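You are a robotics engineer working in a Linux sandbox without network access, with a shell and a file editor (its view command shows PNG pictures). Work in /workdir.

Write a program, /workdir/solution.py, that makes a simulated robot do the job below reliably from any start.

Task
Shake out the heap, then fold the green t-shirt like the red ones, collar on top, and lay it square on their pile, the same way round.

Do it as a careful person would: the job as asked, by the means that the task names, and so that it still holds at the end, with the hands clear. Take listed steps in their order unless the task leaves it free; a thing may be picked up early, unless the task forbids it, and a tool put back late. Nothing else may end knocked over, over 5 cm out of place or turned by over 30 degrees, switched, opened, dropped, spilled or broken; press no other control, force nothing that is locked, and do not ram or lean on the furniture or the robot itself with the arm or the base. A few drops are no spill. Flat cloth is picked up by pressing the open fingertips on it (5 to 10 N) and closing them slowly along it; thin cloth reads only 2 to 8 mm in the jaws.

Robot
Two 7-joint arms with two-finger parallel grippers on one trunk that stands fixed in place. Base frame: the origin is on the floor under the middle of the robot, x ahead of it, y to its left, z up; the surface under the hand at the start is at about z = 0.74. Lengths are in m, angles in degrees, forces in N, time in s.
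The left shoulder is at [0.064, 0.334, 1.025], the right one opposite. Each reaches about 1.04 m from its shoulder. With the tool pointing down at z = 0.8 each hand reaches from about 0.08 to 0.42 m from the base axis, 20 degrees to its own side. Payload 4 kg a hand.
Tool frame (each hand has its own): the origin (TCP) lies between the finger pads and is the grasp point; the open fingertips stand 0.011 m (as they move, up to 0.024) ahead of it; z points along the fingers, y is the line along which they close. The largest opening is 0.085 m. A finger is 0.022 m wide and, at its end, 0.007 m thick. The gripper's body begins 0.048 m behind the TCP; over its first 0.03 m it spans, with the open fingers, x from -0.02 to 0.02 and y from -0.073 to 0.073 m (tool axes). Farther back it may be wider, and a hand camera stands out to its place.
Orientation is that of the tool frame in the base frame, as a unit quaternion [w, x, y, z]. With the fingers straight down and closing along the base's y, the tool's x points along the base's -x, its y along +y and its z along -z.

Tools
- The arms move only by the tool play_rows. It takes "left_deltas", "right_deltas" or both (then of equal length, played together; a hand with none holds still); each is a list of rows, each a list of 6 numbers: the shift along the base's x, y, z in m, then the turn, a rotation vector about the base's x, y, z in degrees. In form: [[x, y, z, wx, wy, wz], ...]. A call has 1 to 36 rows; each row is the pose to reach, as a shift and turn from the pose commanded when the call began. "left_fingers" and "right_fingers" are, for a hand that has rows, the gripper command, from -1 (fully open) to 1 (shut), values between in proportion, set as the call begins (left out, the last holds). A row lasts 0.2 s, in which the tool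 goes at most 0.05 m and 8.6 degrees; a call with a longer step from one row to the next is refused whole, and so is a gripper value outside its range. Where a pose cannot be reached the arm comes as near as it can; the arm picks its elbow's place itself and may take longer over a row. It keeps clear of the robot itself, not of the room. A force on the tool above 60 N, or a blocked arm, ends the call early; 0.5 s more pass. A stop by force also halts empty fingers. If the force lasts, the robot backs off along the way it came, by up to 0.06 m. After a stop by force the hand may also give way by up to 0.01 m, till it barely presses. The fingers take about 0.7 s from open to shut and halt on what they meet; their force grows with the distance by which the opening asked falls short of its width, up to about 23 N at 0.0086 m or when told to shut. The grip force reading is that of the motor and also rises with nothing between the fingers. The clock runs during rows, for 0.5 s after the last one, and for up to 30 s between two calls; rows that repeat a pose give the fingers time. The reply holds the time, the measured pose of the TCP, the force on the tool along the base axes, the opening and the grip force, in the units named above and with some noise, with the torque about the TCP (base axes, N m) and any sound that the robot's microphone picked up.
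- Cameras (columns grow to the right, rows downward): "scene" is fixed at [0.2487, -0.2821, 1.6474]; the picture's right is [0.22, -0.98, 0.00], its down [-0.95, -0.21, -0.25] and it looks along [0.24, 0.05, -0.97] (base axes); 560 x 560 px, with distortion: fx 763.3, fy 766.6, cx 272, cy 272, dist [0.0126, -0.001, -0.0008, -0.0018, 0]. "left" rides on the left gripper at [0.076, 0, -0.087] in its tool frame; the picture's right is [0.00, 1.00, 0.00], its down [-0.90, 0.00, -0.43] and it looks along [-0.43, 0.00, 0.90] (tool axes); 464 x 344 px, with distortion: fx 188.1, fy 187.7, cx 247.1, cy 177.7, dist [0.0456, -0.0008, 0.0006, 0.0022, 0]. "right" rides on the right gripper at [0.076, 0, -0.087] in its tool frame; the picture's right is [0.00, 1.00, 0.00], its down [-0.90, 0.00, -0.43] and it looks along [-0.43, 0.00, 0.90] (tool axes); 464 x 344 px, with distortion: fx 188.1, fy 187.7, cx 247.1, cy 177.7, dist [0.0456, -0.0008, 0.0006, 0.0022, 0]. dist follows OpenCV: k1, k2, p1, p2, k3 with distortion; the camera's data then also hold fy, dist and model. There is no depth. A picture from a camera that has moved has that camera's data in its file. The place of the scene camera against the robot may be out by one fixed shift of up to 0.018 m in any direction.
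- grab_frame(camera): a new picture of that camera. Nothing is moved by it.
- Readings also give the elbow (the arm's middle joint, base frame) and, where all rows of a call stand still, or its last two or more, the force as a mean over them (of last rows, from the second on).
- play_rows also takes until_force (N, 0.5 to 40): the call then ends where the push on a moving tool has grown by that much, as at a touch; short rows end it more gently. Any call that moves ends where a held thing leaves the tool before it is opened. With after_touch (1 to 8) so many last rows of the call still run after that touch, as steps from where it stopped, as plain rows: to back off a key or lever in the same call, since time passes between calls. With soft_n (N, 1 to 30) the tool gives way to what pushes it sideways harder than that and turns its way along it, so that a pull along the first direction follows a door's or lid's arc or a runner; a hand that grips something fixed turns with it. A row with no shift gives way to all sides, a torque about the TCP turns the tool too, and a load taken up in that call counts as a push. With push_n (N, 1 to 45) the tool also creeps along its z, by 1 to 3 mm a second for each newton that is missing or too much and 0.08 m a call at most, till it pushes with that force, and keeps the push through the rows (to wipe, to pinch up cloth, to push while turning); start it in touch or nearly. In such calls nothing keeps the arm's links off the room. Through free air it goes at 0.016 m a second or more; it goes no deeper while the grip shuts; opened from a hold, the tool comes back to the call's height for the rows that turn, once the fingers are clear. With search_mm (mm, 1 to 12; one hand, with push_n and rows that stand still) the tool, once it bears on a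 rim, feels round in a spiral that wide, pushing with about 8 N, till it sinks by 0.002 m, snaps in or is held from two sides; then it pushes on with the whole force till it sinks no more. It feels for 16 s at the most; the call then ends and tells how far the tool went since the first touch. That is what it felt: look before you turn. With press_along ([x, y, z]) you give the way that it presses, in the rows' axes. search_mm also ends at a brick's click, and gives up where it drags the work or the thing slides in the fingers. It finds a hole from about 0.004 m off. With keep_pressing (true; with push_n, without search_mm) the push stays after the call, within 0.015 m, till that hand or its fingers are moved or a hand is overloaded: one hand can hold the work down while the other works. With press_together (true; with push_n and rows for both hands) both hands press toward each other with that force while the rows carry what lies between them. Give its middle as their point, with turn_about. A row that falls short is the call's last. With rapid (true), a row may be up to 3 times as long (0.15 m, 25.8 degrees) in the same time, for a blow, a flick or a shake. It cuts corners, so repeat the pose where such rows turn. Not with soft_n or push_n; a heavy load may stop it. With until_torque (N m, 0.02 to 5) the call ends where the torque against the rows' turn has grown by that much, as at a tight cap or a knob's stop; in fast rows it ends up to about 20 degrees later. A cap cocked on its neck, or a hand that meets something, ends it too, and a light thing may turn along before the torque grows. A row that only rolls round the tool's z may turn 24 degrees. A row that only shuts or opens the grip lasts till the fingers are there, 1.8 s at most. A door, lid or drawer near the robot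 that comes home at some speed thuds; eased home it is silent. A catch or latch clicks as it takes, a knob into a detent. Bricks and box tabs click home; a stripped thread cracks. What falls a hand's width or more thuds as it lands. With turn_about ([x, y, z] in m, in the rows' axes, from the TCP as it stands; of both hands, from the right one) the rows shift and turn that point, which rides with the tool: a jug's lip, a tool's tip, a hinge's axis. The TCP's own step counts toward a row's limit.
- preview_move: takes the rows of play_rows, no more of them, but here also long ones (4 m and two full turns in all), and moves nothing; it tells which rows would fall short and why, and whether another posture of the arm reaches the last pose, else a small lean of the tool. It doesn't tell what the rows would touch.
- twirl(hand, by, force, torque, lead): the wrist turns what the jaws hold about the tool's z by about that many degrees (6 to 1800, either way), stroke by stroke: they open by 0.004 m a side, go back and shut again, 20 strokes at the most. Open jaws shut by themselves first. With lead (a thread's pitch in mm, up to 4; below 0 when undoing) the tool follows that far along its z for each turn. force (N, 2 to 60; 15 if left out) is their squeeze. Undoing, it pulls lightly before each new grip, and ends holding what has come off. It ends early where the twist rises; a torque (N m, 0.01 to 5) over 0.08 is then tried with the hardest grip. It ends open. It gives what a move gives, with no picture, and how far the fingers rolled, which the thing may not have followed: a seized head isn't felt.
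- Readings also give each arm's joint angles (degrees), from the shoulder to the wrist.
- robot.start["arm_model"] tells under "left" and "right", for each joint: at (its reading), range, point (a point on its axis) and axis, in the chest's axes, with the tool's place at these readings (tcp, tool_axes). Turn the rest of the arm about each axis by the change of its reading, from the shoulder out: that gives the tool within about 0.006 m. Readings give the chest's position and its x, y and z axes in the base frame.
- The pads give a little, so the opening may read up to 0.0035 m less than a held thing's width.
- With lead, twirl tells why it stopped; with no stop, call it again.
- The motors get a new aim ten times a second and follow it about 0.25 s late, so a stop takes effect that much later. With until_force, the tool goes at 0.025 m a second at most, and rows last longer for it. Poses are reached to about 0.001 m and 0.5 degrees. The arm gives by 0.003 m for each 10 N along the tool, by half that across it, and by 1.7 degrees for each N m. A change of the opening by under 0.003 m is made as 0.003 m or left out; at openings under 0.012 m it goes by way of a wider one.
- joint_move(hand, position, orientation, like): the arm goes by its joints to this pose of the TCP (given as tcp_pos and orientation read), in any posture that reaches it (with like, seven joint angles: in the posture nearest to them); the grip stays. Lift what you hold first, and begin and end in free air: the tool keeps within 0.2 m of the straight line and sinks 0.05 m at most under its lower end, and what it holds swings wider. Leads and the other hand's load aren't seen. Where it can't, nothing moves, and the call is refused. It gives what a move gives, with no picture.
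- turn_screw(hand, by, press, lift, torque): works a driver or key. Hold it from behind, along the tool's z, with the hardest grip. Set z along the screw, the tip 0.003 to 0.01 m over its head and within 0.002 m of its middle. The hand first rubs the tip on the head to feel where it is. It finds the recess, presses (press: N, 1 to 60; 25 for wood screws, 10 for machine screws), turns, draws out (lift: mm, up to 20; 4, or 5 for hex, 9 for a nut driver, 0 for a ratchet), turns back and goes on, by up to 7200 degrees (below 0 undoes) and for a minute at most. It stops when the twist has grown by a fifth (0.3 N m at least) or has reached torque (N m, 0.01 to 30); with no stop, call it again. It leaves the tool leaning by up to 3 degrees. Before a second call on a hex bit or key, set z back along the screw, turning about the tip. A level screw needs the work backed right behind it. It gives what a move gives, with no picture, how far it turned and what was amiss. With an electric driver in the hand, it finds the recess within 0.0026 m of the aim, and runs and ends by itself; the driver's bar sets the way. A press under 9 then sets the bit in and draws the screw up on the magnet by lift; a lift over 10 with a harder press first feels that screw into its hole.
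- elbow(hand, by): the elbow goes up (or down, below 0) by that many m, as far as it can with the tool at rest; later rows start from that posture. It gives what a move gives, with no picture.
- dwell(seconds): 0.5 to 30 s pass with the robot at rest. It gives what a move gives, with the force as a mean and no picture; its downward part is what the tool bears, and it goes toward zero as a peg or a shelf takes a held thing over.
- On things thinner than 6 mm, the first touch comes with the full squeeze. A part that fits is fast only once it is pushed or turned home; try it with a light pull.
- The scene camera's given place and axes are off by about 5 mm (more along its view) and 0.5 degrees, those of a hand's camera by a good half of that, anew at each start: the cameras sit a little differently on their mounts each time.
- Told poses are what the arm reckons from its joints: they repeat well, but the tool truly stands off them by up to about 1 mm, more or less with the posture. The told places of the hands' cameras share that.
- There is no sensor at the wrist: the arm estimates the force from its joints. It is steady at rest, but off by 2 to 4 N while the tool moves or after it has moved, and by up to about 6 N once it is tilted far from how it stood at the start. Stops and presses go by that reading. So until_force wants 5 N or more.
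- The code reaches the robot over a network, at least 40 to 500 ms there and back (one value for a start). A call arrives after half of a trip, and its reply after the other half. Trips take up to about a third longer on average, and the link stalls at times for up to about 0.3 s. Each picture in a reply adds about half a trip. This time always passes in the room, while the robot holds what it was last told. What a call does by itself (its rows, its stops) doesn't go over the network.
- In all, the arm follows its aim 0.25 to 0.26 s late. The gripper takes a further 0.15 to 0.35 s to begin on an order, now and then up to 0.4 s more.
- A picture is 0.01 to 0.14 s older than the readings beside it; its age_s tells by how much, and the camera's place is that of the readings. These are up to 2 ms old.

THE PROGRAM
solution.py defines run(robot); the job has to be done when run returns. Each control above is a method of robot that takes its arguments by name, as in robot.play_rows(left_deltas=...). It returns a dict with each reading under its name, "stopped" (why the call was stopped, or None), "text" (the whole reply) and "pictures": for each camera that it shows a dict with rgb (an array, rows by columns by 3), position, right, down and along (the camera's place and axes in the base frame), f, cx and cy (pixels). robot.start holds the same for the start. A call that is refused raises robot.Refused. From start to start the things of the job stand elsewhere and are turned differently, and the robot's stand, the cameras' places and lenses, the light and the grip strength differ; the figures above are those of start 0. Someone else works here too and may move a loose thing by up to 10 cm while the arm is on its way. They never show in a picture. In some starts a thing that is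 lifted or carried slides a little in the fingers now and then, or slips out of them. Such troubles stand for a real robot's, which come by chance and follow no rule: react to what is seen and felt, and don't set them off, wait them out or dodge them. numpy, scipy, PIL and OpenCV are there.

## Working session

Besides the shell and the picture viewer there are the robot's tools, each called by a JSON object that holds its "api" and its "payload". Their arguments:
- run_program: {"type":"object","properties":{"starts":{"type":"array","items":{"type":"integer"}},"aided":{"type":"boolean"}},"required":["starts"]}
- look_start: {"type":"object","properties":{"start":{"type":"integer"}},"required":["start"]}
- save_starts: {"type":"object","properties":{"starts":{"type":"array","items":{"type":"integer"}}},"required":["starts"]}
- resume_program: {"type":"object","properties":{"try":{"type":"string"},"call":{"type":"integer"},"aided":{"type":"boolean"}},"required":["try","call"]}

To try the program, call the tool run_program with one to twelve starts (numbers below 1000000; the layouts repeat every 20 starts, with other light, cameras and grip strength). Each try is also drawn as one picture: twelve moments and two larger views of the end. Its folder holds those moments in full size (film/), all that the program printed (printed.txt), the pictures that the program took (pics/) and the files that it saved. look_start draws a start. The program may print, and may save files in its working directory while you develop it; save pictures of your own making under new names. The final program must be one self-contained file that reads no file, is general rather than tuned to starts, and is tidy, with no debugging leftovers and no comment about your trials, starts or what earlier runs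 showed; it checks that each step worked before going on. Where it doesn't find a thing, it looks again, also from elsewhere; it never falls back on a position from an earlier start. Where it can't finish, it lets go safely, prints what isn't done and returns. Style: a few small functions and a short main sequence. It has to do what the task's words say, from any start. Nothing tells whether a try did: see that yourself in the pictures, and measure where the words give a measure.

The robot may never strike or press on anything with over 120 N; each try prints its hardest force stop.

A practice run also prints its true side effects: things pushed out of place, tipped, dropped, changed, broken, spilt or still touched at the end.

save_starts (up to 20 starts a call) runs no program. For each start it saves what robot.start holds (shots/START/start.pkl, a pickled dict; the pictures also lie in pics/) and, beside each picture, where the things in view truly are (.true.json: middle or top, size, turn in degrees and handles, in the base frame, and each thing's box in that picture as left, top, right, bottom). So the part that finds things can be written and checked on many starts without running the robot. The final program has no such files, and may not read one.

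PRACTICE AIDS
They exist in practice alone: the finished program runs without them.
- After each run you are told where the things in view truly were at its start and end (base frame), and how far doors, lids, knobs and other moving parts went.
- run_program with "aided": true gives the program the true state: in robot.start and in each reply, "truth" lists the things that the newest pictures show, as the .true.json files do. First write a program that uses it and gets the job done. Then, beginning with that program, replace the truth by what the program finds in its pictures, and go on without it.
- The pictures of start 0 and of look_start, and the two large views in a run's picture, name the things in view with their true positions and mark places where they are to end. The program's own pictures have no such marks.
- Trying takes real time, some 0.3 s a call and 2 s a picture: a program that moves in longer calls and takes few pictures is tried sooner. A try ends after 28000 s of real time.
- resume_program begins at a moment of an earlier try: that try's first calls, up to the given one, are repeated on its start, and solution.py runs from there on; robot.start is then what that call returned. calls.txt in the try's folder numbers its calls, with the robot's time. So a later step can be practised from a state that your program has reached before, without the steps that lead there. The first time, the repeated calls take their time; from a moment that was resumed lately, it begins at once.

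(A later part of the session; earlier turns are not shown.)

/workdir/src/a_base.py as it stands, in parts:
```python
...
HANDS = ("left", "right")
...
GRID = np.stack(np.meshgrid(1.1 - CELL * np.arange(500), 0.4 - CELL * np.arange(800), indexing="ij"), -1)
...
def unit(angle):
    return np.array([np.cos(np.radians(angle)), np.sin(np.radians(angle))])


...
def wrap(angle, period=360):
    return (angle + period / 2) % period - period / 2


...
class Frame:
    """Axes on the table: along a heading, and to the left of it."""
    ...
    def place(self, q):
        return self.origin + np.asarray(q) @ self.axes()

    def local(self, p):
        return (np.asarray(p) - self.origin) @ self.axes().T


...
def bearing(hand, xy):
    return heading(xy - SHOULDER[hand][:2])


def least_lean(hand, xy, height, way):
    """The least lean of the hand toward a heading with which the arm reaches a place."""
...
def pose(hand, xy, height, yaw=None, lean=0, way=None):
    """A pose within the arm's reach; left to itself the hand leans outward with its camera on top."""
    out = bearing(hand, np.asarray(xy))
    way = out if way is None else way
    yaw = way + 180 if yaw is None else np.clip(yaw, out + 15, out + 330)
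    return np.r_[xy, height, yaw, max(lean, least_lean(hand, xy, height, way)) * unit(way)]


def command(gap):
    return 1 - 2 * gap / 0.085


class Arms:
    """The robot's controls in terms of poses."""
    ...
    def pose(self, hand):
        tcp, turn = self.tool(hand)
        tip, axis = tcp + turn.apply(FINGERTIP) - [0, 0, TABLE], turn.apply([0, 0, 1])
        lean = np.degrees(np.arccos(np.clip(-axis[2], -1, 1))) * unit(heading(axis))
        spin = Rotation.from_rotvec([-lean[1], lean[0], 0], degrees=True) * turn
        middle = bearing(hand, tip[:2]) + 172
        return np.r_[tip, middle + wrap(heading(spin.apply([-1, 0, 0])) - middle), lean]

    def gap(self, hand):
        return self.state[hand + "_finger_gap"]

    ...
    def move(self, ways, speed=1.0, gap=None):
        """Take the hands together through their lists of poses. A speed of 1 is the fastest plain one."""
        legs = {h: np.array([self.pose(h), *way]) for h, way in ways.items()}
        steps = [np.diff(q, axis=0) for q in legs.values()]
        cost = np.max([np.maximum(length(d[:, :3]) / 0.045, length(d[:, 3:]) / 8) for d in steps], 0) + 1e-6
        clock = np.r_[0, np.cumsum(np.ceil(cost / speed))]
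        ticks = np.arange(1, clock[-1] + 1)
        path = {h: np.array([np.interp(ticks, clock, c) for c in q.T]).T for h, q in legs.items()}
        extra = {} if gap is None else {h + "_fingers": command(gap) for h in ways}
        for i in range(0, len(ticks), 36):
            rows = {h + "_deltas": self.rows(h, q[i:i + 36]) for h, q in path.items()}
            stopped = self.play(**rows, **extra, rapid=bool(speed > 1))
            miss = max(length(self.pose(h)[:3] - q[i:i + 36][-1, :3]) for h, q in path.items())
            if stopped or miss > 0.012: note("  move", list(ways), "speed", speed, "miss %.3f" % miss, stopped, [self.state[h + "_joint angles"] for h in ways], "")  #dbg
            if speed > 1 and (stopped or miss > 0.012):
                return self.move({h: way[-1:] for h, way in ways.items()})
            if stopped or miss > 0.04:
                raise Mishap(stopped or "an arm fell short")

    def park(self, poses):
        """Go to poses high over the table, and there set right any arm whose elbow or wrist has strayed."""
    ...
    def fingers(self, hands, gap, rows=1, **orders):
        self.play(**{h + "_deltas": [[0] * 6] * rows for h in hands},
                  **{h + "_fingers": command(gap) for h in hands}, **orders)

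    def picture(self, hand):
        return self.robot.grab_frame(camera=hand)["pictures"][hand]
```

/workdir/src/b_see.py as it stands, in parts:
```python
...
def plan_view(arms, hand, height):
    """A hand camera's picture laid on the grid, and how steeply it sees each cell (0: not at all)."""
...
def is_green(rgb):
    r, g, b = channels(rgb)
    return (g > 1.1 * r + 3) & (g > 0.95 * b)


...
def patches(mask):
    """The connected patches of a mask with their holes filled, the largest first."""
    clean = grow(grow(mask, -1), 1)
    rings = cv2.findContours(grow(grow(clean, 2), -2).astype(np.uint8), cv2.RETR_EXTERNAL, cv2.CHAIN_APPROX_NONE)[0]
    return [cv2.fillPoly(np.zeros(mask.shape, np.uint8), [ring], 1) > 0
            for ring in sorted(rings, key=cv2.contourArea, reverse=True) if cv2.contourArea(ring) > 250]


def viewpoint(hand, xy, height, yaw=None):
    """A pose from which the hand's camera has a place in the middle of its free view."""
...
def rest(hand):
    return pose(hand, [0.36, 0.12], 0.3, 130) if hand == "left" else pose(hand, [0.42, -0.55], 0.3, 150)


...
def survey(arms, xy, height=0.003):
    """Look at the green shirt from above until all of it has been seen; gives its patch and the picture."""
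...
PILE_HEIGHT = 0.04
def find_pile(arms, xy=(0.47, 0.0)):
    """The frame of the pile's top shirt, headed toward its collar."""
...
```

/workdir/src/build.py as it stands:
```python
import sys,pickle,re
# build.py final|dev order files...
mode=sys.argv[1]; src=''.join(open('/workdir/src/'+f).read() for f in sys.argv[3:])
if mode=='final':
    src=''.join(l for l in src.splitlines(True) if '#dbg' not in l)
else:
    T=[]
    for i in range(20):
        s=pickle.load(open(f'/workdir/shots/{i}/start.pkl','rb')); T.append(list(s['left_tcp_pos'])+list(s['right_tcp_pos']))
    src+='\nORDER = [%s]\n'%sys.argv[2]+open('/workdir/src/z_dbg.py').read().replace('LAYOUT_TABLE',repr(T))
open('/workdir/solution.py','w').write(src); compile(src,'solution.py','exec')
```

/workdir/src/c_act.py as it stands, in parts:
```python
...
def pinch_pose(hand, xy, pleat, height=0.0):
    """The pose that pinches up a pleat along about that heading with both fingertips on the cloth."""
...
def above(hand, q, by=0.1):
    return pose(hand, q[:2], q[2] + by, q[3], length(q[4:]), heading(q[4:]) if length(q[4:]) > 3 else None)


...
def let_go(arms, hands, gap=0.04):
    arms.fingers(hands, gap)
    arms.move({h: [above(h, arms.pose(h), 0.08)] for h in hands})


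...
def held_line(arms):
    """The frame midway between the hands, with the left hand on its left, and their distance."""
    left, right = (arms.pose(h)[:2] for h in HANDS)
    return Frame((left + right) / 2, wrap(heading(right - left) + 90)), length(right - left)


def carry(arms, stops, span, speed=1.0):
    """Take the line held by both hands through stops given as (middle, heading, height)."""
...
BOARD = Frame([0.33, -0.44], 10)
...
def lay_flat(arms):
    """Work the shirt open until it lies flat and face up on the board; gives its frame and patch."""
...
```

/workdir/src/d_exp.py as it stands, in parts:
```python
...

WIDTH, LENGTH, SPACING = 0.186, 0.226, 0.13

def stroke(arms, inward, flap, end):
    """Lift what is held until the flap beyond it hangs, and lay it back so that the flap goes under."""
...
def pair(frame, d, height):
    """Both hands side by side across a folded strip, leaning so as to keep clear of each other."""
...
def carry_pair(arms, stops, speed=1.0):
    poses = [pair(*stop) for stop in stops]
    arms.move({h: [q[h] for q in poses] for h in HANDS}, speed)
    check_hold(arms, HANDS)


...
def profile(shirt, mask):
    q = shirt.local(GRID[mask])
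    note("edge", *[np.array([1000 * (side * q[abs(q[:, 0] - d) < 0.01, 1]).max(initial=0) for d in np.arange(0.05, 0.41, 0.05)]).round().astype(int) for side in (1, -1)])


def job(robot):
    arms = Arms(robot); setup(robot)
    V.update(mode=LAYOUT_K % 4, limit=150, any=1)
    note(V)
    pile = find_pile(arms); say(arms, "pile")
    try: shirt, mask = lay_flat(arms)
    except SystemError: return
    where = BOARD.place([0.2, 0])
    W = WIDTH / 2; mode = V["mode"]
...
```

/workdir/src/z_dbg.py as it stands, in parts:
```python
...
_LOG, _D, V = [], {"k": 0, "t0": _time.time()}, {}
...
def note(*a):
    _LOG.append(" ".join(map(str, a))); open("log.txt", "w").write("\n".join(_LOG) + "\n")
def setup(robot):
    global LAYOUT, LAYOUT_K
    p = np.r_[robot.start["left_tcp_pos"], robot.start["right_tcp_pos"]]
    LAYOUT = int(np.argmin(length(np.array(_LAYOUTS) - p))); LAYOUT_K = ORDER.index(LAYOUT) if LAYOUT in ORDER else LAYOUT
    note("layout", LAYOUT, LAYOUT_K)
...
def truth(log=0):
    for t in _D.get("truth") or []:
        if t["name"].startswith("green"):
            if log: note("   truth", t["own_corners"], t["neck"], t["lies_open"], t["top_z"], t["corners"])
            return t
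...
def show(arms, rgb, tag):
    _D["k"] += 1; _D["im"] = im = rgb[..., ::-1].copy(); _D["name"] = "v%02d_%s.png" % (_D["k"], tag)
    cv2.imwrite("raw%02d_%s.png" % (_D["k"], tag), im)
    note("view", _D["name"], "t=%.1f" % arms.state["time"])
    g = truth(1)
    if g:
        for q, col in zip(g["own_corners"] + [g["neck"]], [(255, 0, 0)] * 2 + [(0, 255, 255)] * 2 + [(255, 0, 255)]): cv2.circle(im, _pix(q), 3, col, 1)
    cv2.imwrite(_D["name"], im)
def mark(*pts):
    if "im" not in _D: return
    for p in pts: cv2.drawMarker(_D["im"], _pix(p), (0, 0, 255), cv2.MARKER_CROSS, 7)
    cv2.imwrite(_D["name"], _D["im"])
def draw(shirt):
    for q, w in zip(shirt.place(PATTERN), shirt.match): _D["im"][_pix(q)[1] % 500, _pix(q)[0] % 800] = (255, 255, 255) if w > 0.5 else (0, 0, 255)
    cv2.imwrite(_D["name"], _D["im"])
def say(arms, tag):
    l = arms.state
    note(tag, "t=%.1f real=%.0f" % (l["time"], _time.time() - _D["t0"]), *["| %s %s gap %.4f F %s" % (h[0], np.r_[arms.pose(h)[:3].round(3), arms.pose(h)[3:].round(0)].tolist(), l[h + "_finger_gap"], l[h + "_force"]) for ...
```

```bash
cd /workdir/src; cp d_exp.py old_d_exp_016.py; python - <<'E'
s=open('d_exp.py').read()
a=s.index('def job(robot)')
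s=s[:a]+'''def crease(pile, side, a, height):
    """Both hands in a row along one side of the pile, leaning apart; the arm from across takes the near end."""
    near, far = HANDS[::-side]
    spots = pile.place([(-0.085, side * a), (0.055, side * a)])
    tilt = np.clip(170 * (pile.origin[0] - 0.36), 0, 24)
    yaw = bearing(near, pile.place([-0.085, side * 0.08]))
    yaw += (pile.head - yaw) % 360 if 20 < (pile.head - bearing(near, pile.place([-0.085, side * 0.08]))) % 360 < 325 else (pile.head + 180 - yaw) % 360
    if abs(wrap(yaw - pile.head)) > 90: tilt = 24
    poses = {near: pose(near, spots[0], height, yaw, tilt, pile.head), far: pose(far, spots[1], height, pile.head + 180)}
    poses[far][4:] -= (24 - tilt) * unit(pile.head)
    return poses


def turn_under(arms, pile, side, start, end, rise):
    pinch(arms, crease(pile, side, start, PILE_HEIGHT + 0.006), 0.034)
    stops = [crease(pile, side, a, PILE_HEIGHT + z) for a, z in
             ((start - 0.25 * rise, 0.55 * rise), (start - rise, rise), (end, 0.016))]
    arms.move({h: [q[h] for q in stops[:2]] for h in HANDS}); say(arms, "up"); arms.picture("scene"); arms.picture("left")
    arms.move({h: [stops[2][h]] for h in HANDS}, 0.7); say(arms, "down"); arms.picture("scene")
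    check_hold(arms, HANDS)
    let_go(arms, HANDS, 0.03)


def result(arms, pile):
    arms.park({"left": viewpoint("left", pile.origin, 0.42, 170), "right": rest("right")})
    rgb = plan_view(arms, "left", 0.048)[0]
    show(arms, rgb, "end"); mark(*pile.place(np.array([(1, 1), (1, -1), (-1, 1), (-1, -1)]) * [0.1145, 0.0945])); arms.picture("scene"); say(arms, "end")
    for m in patches(is_green(rgb))[:1]:
        q = pile.local(GRID[m]); note("result", (1000 * np.r_[q.min(0) + [0.1145, 0.0945], q.max(0) - [0.1145, 0.0945]]).round())


def job(robot):
    arms = Arms(robot); setup(robot)
    V.update(mode=LAYOUT_K % 3, alt=LAYOUT_K // 3, limit=125, any=1)
    note(V)
    pile = find_pile(arms); say(arms, "pile")
    try: shirt, mask = lay_flat(arms)
    except SystemError: return
    L = LENGTH - 0.018
    if V["mode"] < 2:
        half = (0.10, 0.13)[V["mode"]]; shift = (0.012, 0.012, 0, 0.012)[V["alt"]]; rise = (0.12, 0.09, 0.11, 0.105)[V["alt"]]
        pinch(arms, {h: pinch_pose(h, shirt.place([LENGTH - 0.004, -k * half]), shirt.head + 90, 0.002) for h, k in zip(HANDS, (1, -1))})
        line, span = held_line(arms)
        at = lambda s: pile.place([s, shift])
        carry(arms, [(line.origin, line.head, 0.12), (line.origin, line.head, L + 0.1), (at(0.125), pile.head, L + 0.1)], span)
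        say(arms, "hung"); arms.picture("left"); truth(1)
        carry(arms, [(at(0.125), pile.head, PILE_HEIGHT + L + 0.01), (at(-0.0985), pile.head, PILE_HEIGHT + 0.012)], span, 0.7)
        let_go(arms, HANDS, 0.035)
        result(arms, pile)
        turn_under(arms, pile, -1, 0.074, 0.074 + 2 * shift + (0.008 if not shift else 0), rise); result(arms, pile)
        turn_under(arms, pile, 1, 0.074, 0.085, rise); result(arms, pile)
        return
    where = BOARD.place([0.2, 0])
    def look():
        m, _ = survey(arms, where); draw(shirt); profile(shirt, m); return m
    for side in (1, -1):
        inward = unit(shirt.head - 90 * side)
        W = 0.085
        flap = (shirt.local(GRID[mask]) * [1, side])[:, 1].max() - W
        at = lambda d, a: shirt.place([d, side * a])
        a, d, way = (0.065, 0.065, 0.075, 0.06)[V["alt"]], 0.402, wrap(shirt.head + 90)
        left = pose("left", at(d, a), 0.002, lean=least_lean("left", at(d, a), 0.05, way), way=way)
        pinch(arms, {"left": left, "right": pinch_pose("right", at(0.06, W), shirt.head)}, {"left": (0.022, 0.03, 0.022, 0.024)[V["alt"]], "right": 0.034})
        stroke(arms, inward, flap, {"left": (at(d + 0.003, a + 0.005), 0.007, 0), "right": (at(0.06, W - 0.005), 0, 0)})
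        mask = look()
    strip = Frame(shirt.origin, shirt.head - 180)
    q = strip.local(GRID[mask]); top = np.percentile(q[:, 0], 99.8); q = q[abs(q[:, 0] - top + 0.14) < 0.1]
    strip = Frame(strip.place([top, (q[:, 1].min() + q[:, 1].max()) / 2]), strip.head); note("strip", strip.origin, strip.head, np.ptp(q[:, 1]), top)
    d = -LENGTH
    pinch(arms, pair(strip, d, 0.004), 0.036)
    carry_pair(arms, [(strip, d, 0.12), (strip, d, L + 0.09)])
    say(arms, "hung"); arms.picture("left"); truth(1)
    goal, top = pile, PILE_HEIGHT
    carry_pair(arms, [(goal, 0.125, L + 0.09)])
    carry_pair(arms, [(goal, 0.125, top + L + 0.015), (goal, 0.07, top + L - 0.02), (goal, -0.1145 + 0.016, top + 0.016)], 0.7)
    let_go(arms, HANDS, 0.035)
    result(arms, pile)
'''
s=s.replace("SPACING = 0.186, 0.226, 0.13","SPACING = 0.186, 0.226, 0.12")
open('d_exp.py','w').write(s)
s=open('a_base.py').read()
s=s.replace('''{h + "_fingers": command(gap) for h in ways}''','''{h + "_fingers": command(gap[h] if isinstance(gap, dict) else gap) for h in ways}''')
s=s.replace('''{h + "_fingers": command(gap) for h in hands}''','''{h + "_fingers": command(gap[h] if isinstance(gap, dict) else gap) for h in hands}''')
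open('a_base.py','w').write(s)
E
cat > p_ph2.py <<'E'

def check_hold(arms, hands): pass
def pinch(arms, poses, gap=0.036):
    arms.move({h: [above(h, q, 0.09)] for h, q in poses.items()}, 2.2, gap)
    arms.move({h: [q] for h, q in poses.items()}, 0.8); say(arms, "pressed")
PILES=[(0.497,-0.013,7),(0.429,0.011,20),(0.489,0.053,0),(0.46,0.074,-7),(0.58,-0.047,28),(0.485,0.101,15),(0.493,0.029,25),(0.408,0.059,-6),(0.435,0.06,-10),(0.377,-0.014,25),(0.465,-0.105,-9),(0.419,-0.084,21),(0.522,0.028,1),(0.406,0.107,11),(0.388,-0.062,-8),(0.43,-0.078,30)]
def run(robot):
    global PILE_HEIGHT
    arms = Arms(robot); setup(robot); V.update(joints=1); PILE_HEIGHT = 0.1
    arms.picture = lambda h: None
    for x, y, h in PILES[LAYOUT_K::2]:
        pile = Frame([x, y], h)
        for side in (-1, 1):
            note("=====", x, y, h, side)
            try:
                arms.park({"left": viewpoint("left", pile.origin, 0.42, 170), "right": rest("right")})
                turn_under(arms, pile, side, 0.074, 0.095, 0.11)
            except Mishap as e: note("MISHAP", e); say(arms, "mishap")
E
python build.py dev 0,1 a_base.py b_see.py c_act.py d_exp.py p_ph2.py; python /tmp/t2.py 0 | cut -c1-150 | awk '!s[$1 $2 $NF $4]++' | head -50
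```

```text
near arms 0.06 [ 0.53 -0.16  0.96] [ 0.66 -0.09  0.96] ['play', 'move', 'pinch', 'turn_under']
near arms 0.07 [ 0.48 -0.06  0.97] [0.61 0.01 0.97] ['play', 'move', 'turn_under', 'run']
near arms 0.12 [0.39 0.02 0.97] [0.53 0.09 0.97] ['play', 'move', 'turn_under', 'run']
near arms 0.10 [0.51 0.12 0.96] [0.36 0.15 0.96] ['play', 'move', 'pinch', 'turn_under']
near arms 0.12 [0.49 0.01 0.97] [0.34 0.04 0.97] ['play', 'move', 'turn_under', 'run']
near arms 0.12 [0.51 0.14 0.88] [0.36 0.17 0.88] ['play', 'move', 'turn_under', 'run']
odd [ 46.  54.   5.  35.  -8.  91. -34.] [ 12.   9. -37. 117.  27.  49. 106.] [ 0.51 -0.15  0.97] [ 0.37 -0.13  0.97]
near arms 0.12 [0.46 0.   0.96] [0.31 0.02 0.96] ['play', 'move', 'pinch', 'turn_under']
odd [ 44.  56.   5.  34. -15. 107. -35.] [ 14.  11. -41. 112.  13.  58. 111.] [ 0.45 -0.11  0.97] [ 0.3  -0.09  0.97]
dry ok 183.00000000000006
```

```bash
cd /workdir/src; sed -i 's/PILE_HEIGHT = 0.1$/PILE_HEIGHT = 0.075/' p_ph2.py; python build.py dev 2,12,0,1 a_base.py b_see.py c_act.py d_exp.py p_ph2.py; sed -i 's/PILES\[LAYOUT_K::2\]/PILES[LAYOUT_K::4]/' p_ph2.py; python build.py dev 2,12,0,1 a_base.py b_see.py c_act.py d_exp.py p_ph2.py
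```

```text
(no output)
```

{"api": "run_program", "payload": {"starts": [2,12,0,1], "aided": true}}

```text
start 2: the program ran to its end; ended at 156 s after 62 calls; force stops 0; side effects: none; picture: runs/017_start2/film.png
truly, at the start (base frame, m): green t-shirt middle [0.559, -0.327, 0.77], its own corners (two of the hem, then the upper outer ends) [[0.488, -0.335, 0.742], [0.543, -0.329, 0.741], [0.595, -0.429, 0.741], [0.499, -0.252, 0.741]], the middle of its top edge [0.645, -0.354, 0.744], 20% lying open; folded red t-shirt middle [0.489, 0.053, 0.771], turned -90.0 degrees; folded red t-shirt middle [0.499, 0.055, 0.75], turned -93.0 degrees; address label middle [0.458, 0.31, 0.815], turned -90.0 degrees; label feeder middle [0.501, 0.31, 0.777], turned -90.0 degrees; shirt basket middle [0.844, 0.08, 0.782], turned -83.0 degrees
truly, at the end (base frame, m): green t-shirt middle [0.559, -0.327, 0.77], its own corners (two of the hem, then the upper outer ends) [[0.488, -0.335, 0.742], [0.543, -0.329, 0.741], [0.595, -0.429, 0.741], [0.499, -0.252, 0.741]], the middle of its top edge [0.645, -0.354, 0.744], 20% lying open; folded red t-shirt middle [0.489, 0.053, 0.771], turned -90.0 degrees; folded red t-shirt middle [0.499, 0.055, 0.75], turned -93.0 degrees; address label middle [0.458, 0.31, 0.815], turned -90.0 degrees; label feeder middle [0.501, 0.31, 0.777], turned -90.0 degrees; shirt basket middle [0.844, 0.08, 0.782], turned -83.0 degrees; red mailer right inner wall middle [0.411, 0.449, 0.741], turned to 0.0 degrees (shut 90.0, open 0.0)
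truly, parts that move: red mailer right inner wall turns from 90 (shut) to 0 (open) degrees: 0 at the start, 0 to 0 on the way, 0 at the end; red mailer right lid wing turns from 90 (shut) to 0 (open) degrees: 0 at the start, 0 to 0 on the way, 0 at the end

start 12: the program ran to its end; ended at 138 s after 57 calls; force stops 0; side effects: none; picture: runs/017_start12/film.png
truly, at the start (base frame, m): green t-shirt middle [0.542, -0.352, 0.77], its own corners (two of the hem, then the upper outer ends) [[0.612, -0.344, 0.742], [0.557, -0.351, 0.741], [0.505, -0.251, 0.741], [0.601, -0.428, 0.741]], the middle of its top edge [0.455, -0.326, 0.744], 20% lying open; folded red t-shirt middle [0.522, 0.028, 0.771], turned -89.0 degrees; folded red t-shirt middle [0.532, 0.032, 0.75], turned -92.0 degrees; address label middle [0.458, 0.31, 0.815], turned -90.0 degrees; label feeder middle [0.501, 0.31, 0.777], turned -90.0 degrees
truly, at the end (base frame, m): green t-shirt middle [0.542, -0.352, 0.77], its own corners (two of the hem, then the upper outer ends) [[0.612, -0.344, 0.742], [0.557, -0.351, 0.741], [0.505, -0.251, 0.741], [0.601, -0.428, 0.741]], the middle of its top edge [0.455, -0.326, 0.744], 20% lying open; address label middle [0.458, 0.31, 0.815], turned -90.0 degrees; label feeder middle [0.501, 0.31, 0.777], turned -90.0 degrees; folded red t-shirt middle [0.522, 0.028, 0.771], turned -89.0 degrees; folded red t-shirt middle [0.532, 0.032, 0.75], turned -92.0 degrees; red mailer right inner wall middle [0.411, 0.449, 0.741], turned to 0.0 degrees (shut 90.0, open 0.0); red mailer right wall top middle [0.411, 0.48, 0.741], turned to 0.0 degrees (shut 90.0, open 0.0); red mailer right outer wall middle [0.411, 0.513,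 0.741], turned to -0.0 degrees (shut 90.0, open 0.0); red mailer right back ear middle [0.495, 0.52, 0.741], turned to 0.0 degrees (shut 90.0, open 0.0); red mailer right front ear middle [0.327, 0.52, 0.741], turned to -0.0 degrees (shut 90.0, open 0.0); red mailer right lid wing middle [0.581, 0.532, 0.741], turned to 0.0 degrees (shut 90.0, open 0.0)
truly, parts that move: red mailer right inner wall turns from 90 (shut) to 0 (open) degrees: 0 at the start, 0 to 0 on the way, 0 at the end; red mailer right wall top turns from 90 (shut) to 0 (open) degrees: 0 at the start, 0 to 0 on the way, 0 at the end; red mailer right outer wall turns from 90 (shut) to 0 (open) degrees: -0 at the start, -0 to -0 on the way, -0 at the end; red mailer right back ear turns from 90 (shut) to 0 (open) degrees: 0 at the start, 0 to 0 on the way, 0 at the end; red mailer right lid wing turns from 90 (shut) to 0 (open) degrees: 0 at the start, 0 to 0 on the way, 0 at the end; red mailer lid turns from 90 (shut) to 0 (open) degrees: -0 at the start, -0 to -0 on the way, -0 at the end; red mailer right front ear turns from 90 (shut) to 0 (open) degrees: -0 at the start, -0 to -0 on the way, -0 at the end

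start 0: the program ran to its end; ended at 137 s after 58 calls; force stops 0; side effects: none; picture: runs/017_start0/film.png
truly, at the start (base frame, m): green t-shirt middle [0.492, -0.402, 0.77], its own corners (two of the hem, then the upper outer ends) [[0.562, -0.394, 0.742], [0.507, -0.401, 0.741], [0.455, -0.301, 0.741], [0.551, -0.478, 0.741]], the middle of its top edge [0.405, -0.376, 0.744], 20% lying open; folded red t-shirt middle [0.497, -0.013, 0.771], turned -83.0 degrees; folded red t-shirt middle [0.509, -0.004, 0.75], turned -86.0 degrees
truly, at the end (base frame, m): green t-shirt middle [0.492, -0.402, 0.77], its own corners (two of the hem, then the upper outer ends) [[0.562, -0.394, 0.742], [0.507, -0.401, 0.741], [0.455, -0.301, 0.741], [0.551, -0.478, 0.741]], the middle of its top edge [0.405, -0.376, 0.744], 20% lying open; folded red t-shirt middle [0.497, -0.013, 0.771], turned -83.0 degrees; folded red t-shirt middle [0.509, -0.004, 0.75], turned -86.0 degrees; address label middle [0.408, 0.26, 0.815], turned -90.0 degrees; label feeder middle [0.451, 0.26, 0.777], turned -90.0 degrees; shirt basket middle [0.823, 0.018, 0.782], turned -97.0 degrees; red mailer right inner wall middle [0.361, 0.398, 0.741], turned to 0.0 degrees (shut 90.0, open 0.0); red mailer right wall top middle [0.361, 0.43, 0.741], turned to 0.0 degrees (shut 90.0, open 0.0)
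truly, parts that move: red mailer right inner wall turns from 90 (shut) to 0 (open) degrees: 0 at the start, 0 to 0 on the way, 0 at the end; red mailer right wall top turns from 90 (shut) to 0 (open) degrees: 0 at the start, 0 to 0 on the way, 0 at the end; red mailer right outer wall turns from 90 (shut) to 0 (open) degrees: -0 at the start, -0 to -0 on the way, -0 at the end; red mailer right back ear turns from 90 (shut) to 0 (open) degrees: 0 at the start, 0 to 0 on the way, 0 at the end; red mailer right lid wing turns from 90 (shut) to 0 (open) degrees: 0 at the start, 0 to 0 on the way, 0 at the end; red mailer lid turns from 90 (shut) to 0 (open) degrees: -0 at the start, -0 to -0 on the way, -0 at the end

start 1: the program ran to its end; ended at 141 s after 59 calls; force stops 0; side effects: none; picture: runs/017_start1/film.png
truly, at the start (base frame, m): green t-shirt middle [0.491, -0.403, 0.77], its own corners (two of the hem, then the upper outer ends) [[0.562, -0.395, 0.742], [0.507, -0.401, 0.741], [0.455, -0.301, 0.741], [0.551, -0.478, 0.741]], the middle of its top edge [0.405, -0.376, 0.744], 20% lying open; folded red t-shirt middle [0.429, 0.011, 0.771], turned -70.0 degrees; folded red t-shirt middle [0.437, 0.021, 0.75], turned -73.0 degrees; address label middle [0.408, 0.26, 0.815], turned -90.0 degrees; label feeder middle [0.451, 0.26, 0.777], turned -90.0 degrees
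truly, at the end (base frame, m): green t-shirt middle [0.491, -0.403, 0.77], its own corners (two of the hem, then the upper outer ends) [[0.562, -0.395, 0.742], [0.507, -0.401, 0.741], [0.455, -0.301, 0.741], [0.551, -0.478, 0.741]], the middle of its top edge [0.405, -0.376, 0.744], 20% lying open; folded red t-shirt middle [0.429, 0.011, 0.771], turned -70.0 degrees; folded red t-shirt middle [0.437, 0.021, 0.75], turned -73.0 degrees; address label middle [0.408, 0.26, 0.815], turned -90.0 degrees; label feeder middle [0.451, 0.26, 0.777], turned -90.0 degrees; shirt basket middle [0.814, 0.003, 0.782], turned -80.0 degrees; red mailer right inner wall middle [0.361, 0.398, 0.741], turned to 0.0 degrees (shut 90.0, open 0.0)
truly, parts that move: red mailer right inner wall turns from 90 (shut) to 0 (open) degrees: 0 at the start, 0 to 0 on the way, 0 at the end; red mailer right lid wing turns from 90 (shut) to 0 (open) degrees: 0 at the start, 0 to 0 on the way, 0 at the end
```

```bash
cd /workdir; for n in 2 12 0 1; do grep "^=====\|^pressed\|  move\|MISHAP" runs/017_start$n/log.txt | sed 's/gap [0-9.]* F \[[^]]*\]//g; s/t=[0-9.]* real=[0-9]*//; s/\.0,/,/g; s/\.0\]/]/g' | cut -c1-190; done
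```

```text
===== 0.497 -0.013 7 -1
pressed  | l [0.422, -0.096, 0.081, 7, 23, 3]  | r [0.561, -0.08, 0.08, 187, -1, -0]  [55, 41, -11, 93, 42, 46, 80] [8, 51, -36, 76, 30, 64, -41]
===== 0.497 -0.013 7 1
pressed  | l [0.543, 0.067, 0.081, 187, -1, -0]  | r [0.403, 0.051, 0.081, 367, 23, 3]  [35, 44, 13, 80, -11, 58, -27] [26, 46, -53, 108, 75, 57, 68]
===== 0.58 -0.047 28 -1
  move ['left', 'right'] speed 2.2 miss 0.020 None [[61.5, 51.7, 10.2, 49.7, 19.7, 75.9, 82.2], [3.4, 64.9, -71.7, 44.8, 60.7, 93.9, -17.3]] 
pressed  | l [0.54, -0.152, 0.082, 28, 21, 11]  | r [0.662, -0.086, 0.081, 208, 0, -0]  [74, 64, 48, 54, -20, 66, 109] [2, 71, -70, 50, 63, 87, -20]
  move ['left', 'right'] speed 0.7 miss 0.013 None [[79.1, 67.9, 53.1, 51.2, -14, 68.1, 101.7], [0.8, 70.7, -69.3, 49.1, 62, 87.6, -17.7]] 
  move ['left', 'right'] speed 1.0 miss 0.024 stopped in row 2 (left hand): the arm was blocked (arm near the other arm); the commanded pose is now the measured one [[53.4, 63.6, -34.1, 47.7
MISHAP stopped in row 2 (left hand): the arm was blocked (arm near the other arm); the commanded pose is now the measured one
===== 0.58 -0.047 28 1
  move ['left', 'right'] speed 2.2 miss 0.359 None [[36.4, 73.8, -96.2, 56.1, 113.2, 117.7, 36.8], [23.8, 35.3, 28.1, 76.4, -17.3, 71.7, 13.8]] 
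pressed  | l [0.594, 0.044, 0.08, 208, 0, -0]  | r [0.47, -0.021, 0.082, 208, 21, 12]  [38, 51, 22, 67, -18, 65, -44] [27, 31, -18, 117, 59, 16, -67]
===== 0.435 0.06 -10 -1
pressed  | l [0.337, 0.002, 0.08, -10, 13, -2]  | r [0.475, -0.023, 0.08, 170, -11, 2]  [30, 33, -37, 116, 49, 40, 89] [14, 51, -36, 76, 20, 68, -59]
===== 0.435 0.06 -10 1
pressed  | l [0.502, 0.123, 0.08, 170, -11, 2]  | r [0.363, 0.148, 0.081, 350, 13, -2]  [32, 45, 16, 81, -14, 68, -3] [34, 61, -66, 81, 68, 79, 63]
===== 0.522 0.028 1 -1
pressed  | l [0.439, -0.047, 0.081, 1, 24, 1]  | r [0.577, -0.044, 0.081, 181, -0, 0]  [48, 37, -14, 103, 51, 39, 81] [16, 51, -26, 69, 22, 64, -42]
===== 0.522 0.028 1 1
pressed  | l [0.575, 0.102, 0.082, 181, -0, -0]  | r [0.435, 0.101, 0.081, 361, 24, 0]  [29, 45, 9, 78, -8, 58, -19] [33, 50, -48, 94, 71, 61, 70]
===== 0.429 0.011 20 -1
pressed  | l [0.374, -0.088, 0.081, 20, 11, 4]  | r [0.507, -0.041, 0.081, 200, -11, -4]  [46, 42, -23, 90, 34, 54, 75] [14, 57, -40, 67, 29, 79, -31]
===== 0.429 0.011 20 1
pressed  | l [0.456, 0.099, 0.081, 200, -12, -4]  | r [0.323, 0.052, 0.081, 380, 11, 4]  [30, 40, 9, 91, -16, 60, -33] [24, 45, -59, 109, 63, 55, 86]
===== 0.485 0.101 15 -1
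pressed  | l [0.421, 0.008, 0.08, 15, 20, 5]  | r [0.557, 0.044, 0.082, 195, -3, -0]  [44, 35, -16, 107, 46, 42, 72] [22, 60, -37, 56, 31, 76, -38]
===== 0.485 0.101 15 1
pressed  | l [0.52, 0.186, 0.081, 195, -3, -1]  | r [0.384, 0.151, 0.081, 375, 21, 5]  [22, 38, 9, 93, -9, 53, -24] [33, 56, -60, 93, 76, 67, 78]
===== 0.377 -0.014 25 -1
pressed  | l [0.331, -0.117, 0.081, 25, 3, 1]  | r [0.457, -0.058, 0.081, 205, -19, -9]  [37, 48, -42, 86, 38, 61, 66] [17, 56, -34, 68, 21, 84, -24]
===== 0.377 -0.014 25 1
pressed  | l [0.396, 0.076, 0.081, 205, -19, -9]  | r [0.269, 0.018, 0.082, 385, 3, 1]  [34, 39, 16, 96, -28, 64, -29] [23, 40, -56, 112, 47, 50, 101]
===== 0.406 0.107 11 -1
pressed  | l [0.336, 0.018, 0.081, 11, 8, 2]  | r [0.473, 0.045, 0.081, 191, -16, -3]  [28, 34, -37, 112, 40, 45, 79] [25, 60, -32, 56, 18, 83, -40]
===== 0.406 0.107 11 1
pressed  | l [0.444, 0.19, 0.081, 191, -16, -3]  | r [0.308, 0.163, 0.081, 371, 8, 1]  [28, 39, 22, 95, -21, 65, -8] [37, 57, -60, 85, 59, 70, 83]
===== 0.489 0.053 0 -1
pressed  | l [0.404, -0.021, 0.081, 0, 22, 0]  | r [0.544, -0.021, 0.082, 180, -2, 0]  [46, 34, -17, 110, 51, 37, 79] [15, 53, -35, 71, 28, 67, -51]
===== 0.489 0.053 0 1
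pressed  | l [0.544, 0.127, 0.081, 180, -2, 0]  | r [0.403, 0.127, 0.08, 360, 22, 0]  [29, 42, 12, 85, -10, 56, -15] [34, 55, -56, 91, 73, 69, 67]
===== 0.493 0.029 25 -1
pressed  | l [0.448, -0.074, 0.082, 25, 21, 9]  | r [0.574, -0.014, 0.081, 205, -1, -1]  [52, 44, -12, 86, 39, 55, 70] [15, 57, -38, 63, 33, 71, -26]
===== 0.493 0.029 25 1
pressed  | l [0.511, 0.12, 0.08, 205, -0, -0]  | r [0.384, 0.062, 0.082, 205, 22, 10]  [34, 38, 15, 93, -12, 51, -39] [36, 35, -32, 114, 70, 33, -95]
===== 0.465 -0.105 -9 -1
pressed  | l [0.369, -0.165, 0.081, -9, 18, -3]  | r [0.507, -0.187, 0.081, 171, -6, 1]  [51, 45, -26, 87, 45, 50, 91] [-4, 43, -33, 91, 22, 58, -44]
===== 0.465 -0.105 -9 1
pressed  | l [0.53, -0.04, 0.081, 171, -6, 1]  | r [0.392, -0.018, 0.081, 351, 18, -3]  [38, 54, 4, 59, -6, 73, -24] [19, 43, -54, 112, 67, 57, 60]
===== 0.388 -0.062 -8 -1
pressed  | l [0.294, -0.123, 0.081, -8, 5, -1]  | r [0.431, -0.143, 0.081, 172, -19, 3]  [41, 45, -41, 92, 40, 56, 92] [-2, 46, -36, 90, 15, 67, -45]
===== 0.388 -0.062 -8 1
pressed  | l [0.452, 0.004, 0.081, 172, -19, 3]  | r [0.314, 0.024, 0.081, 352, 5, -0]  [38, 52, 9, 67, -15, 80, -19] [20, 46, -60, 106, 53, 59, 68]
===== 0.46 0.074 -7 -1
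pressed  | l [0.366, 0.012, 0.081, -7, 17, -2]  | r [0.506, -0.005, 0.08, 173, -7, 1]  [40, 29, -21, 118, 47, 32, 89] [16, 53, -36, 72, 25, 68, -58]
===== 0.46 0.074 -7 1
pressed  | l [0.523, 0.14, 0.081, 173, -7, 1]  | r [0.385, 0.157, 0.082, 353, 17, -2]  [29, 43, 14, 84, -12, 62, -5] [37, 58, -58, 81, 68, 75, 66]
===== 0.408 0.059 -6 -1
pressed  | l [0.316, -0.005, 0.082, -6, 8, -1]  | r [0.456, -0.019, 0.081, 174, -16, 2]  [28, 35, -42, 113, 44, 44, 89] [13, 53, -37, 75, 18, 71, -55]
===== 0.408 0.059 -6 1
pressed  | l [0.471, 0.126, 0.081, 174, -16, 2]  | r [0.331, 0.142, 0.082, 354, 8, -1]  [31, 44, 14, 82, -14, 71, -6] [33, 60, -67, 85, 64, 76, 66]
===== 0.419 -0.084 21 -1
pressed  | l [0.366, -0.185, 0.083, 21, 9, 4]  | r [0.497, -0.134, 0.081, 201, -13, -5]  [52, 52, -26, 69, 33, 66, 75] [6, 50, -34, 78, 24, 74, -22]
===== 0.419 -0.084 21 1
pressed  | l [0.443, 0.005, 0.081, 201, -0, -0]  | r [0.313, -0.046, 0.081, 201, 23, 8]  [49, 39, 14, 92, -12, 51, -52] [-93, -25, -142, 136, -29, 4, -4]
===== 0.43 -0.078 30 -1
pressed  | l [0.393, -0.185, 0.081, 30, 10, 6]  | r [0.514, -0.113, 0.08, 210, -10, -6]  [49, 56, -33, 63, 41, 72, 65] [8, 53, -37, 74, 29, 75, -17]
  move ['left', 'right'] speed 1.0 miss 0.012 None [[51.4, 54.4, -32.8, 50.5, 38, 84.4, 72], [5.8, 47.1, -38.6, 66.7, 25.9, 87.1, -12]] 
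===== 0.43 -0.078 30 1
pressed  | l [0.441, 0.014, 0.081, 210, 0, 0]  | r [0.32, -0.056, 0.081, 210, 21, 12]  [53, 38, 22, 94, -18, 51, -55] [-115, -20, -162, 140, -37, -2, 19]
```

```bash
cd /workdir/src; python build.py dev 0,1,4,3,5,2,6,7,8,9,13,12 a_base.py b_see.py c_act.py d_exp.py; sed -i "s/n=S\['f'\]\*(2 if .* else 1)/n=S['f']*2/" /tmp/t2.py; for n in 0 1 4 13; do echo == $n; python /tmp/t2.py $n | grep -v "^near"; done
```

```text
== 0
dry ok 103.90000000000003
== 1
dry ok 103.90000000000003
== 4
dry ok 100.85000000000004
== 13
dry ok 103.50000000000003
```

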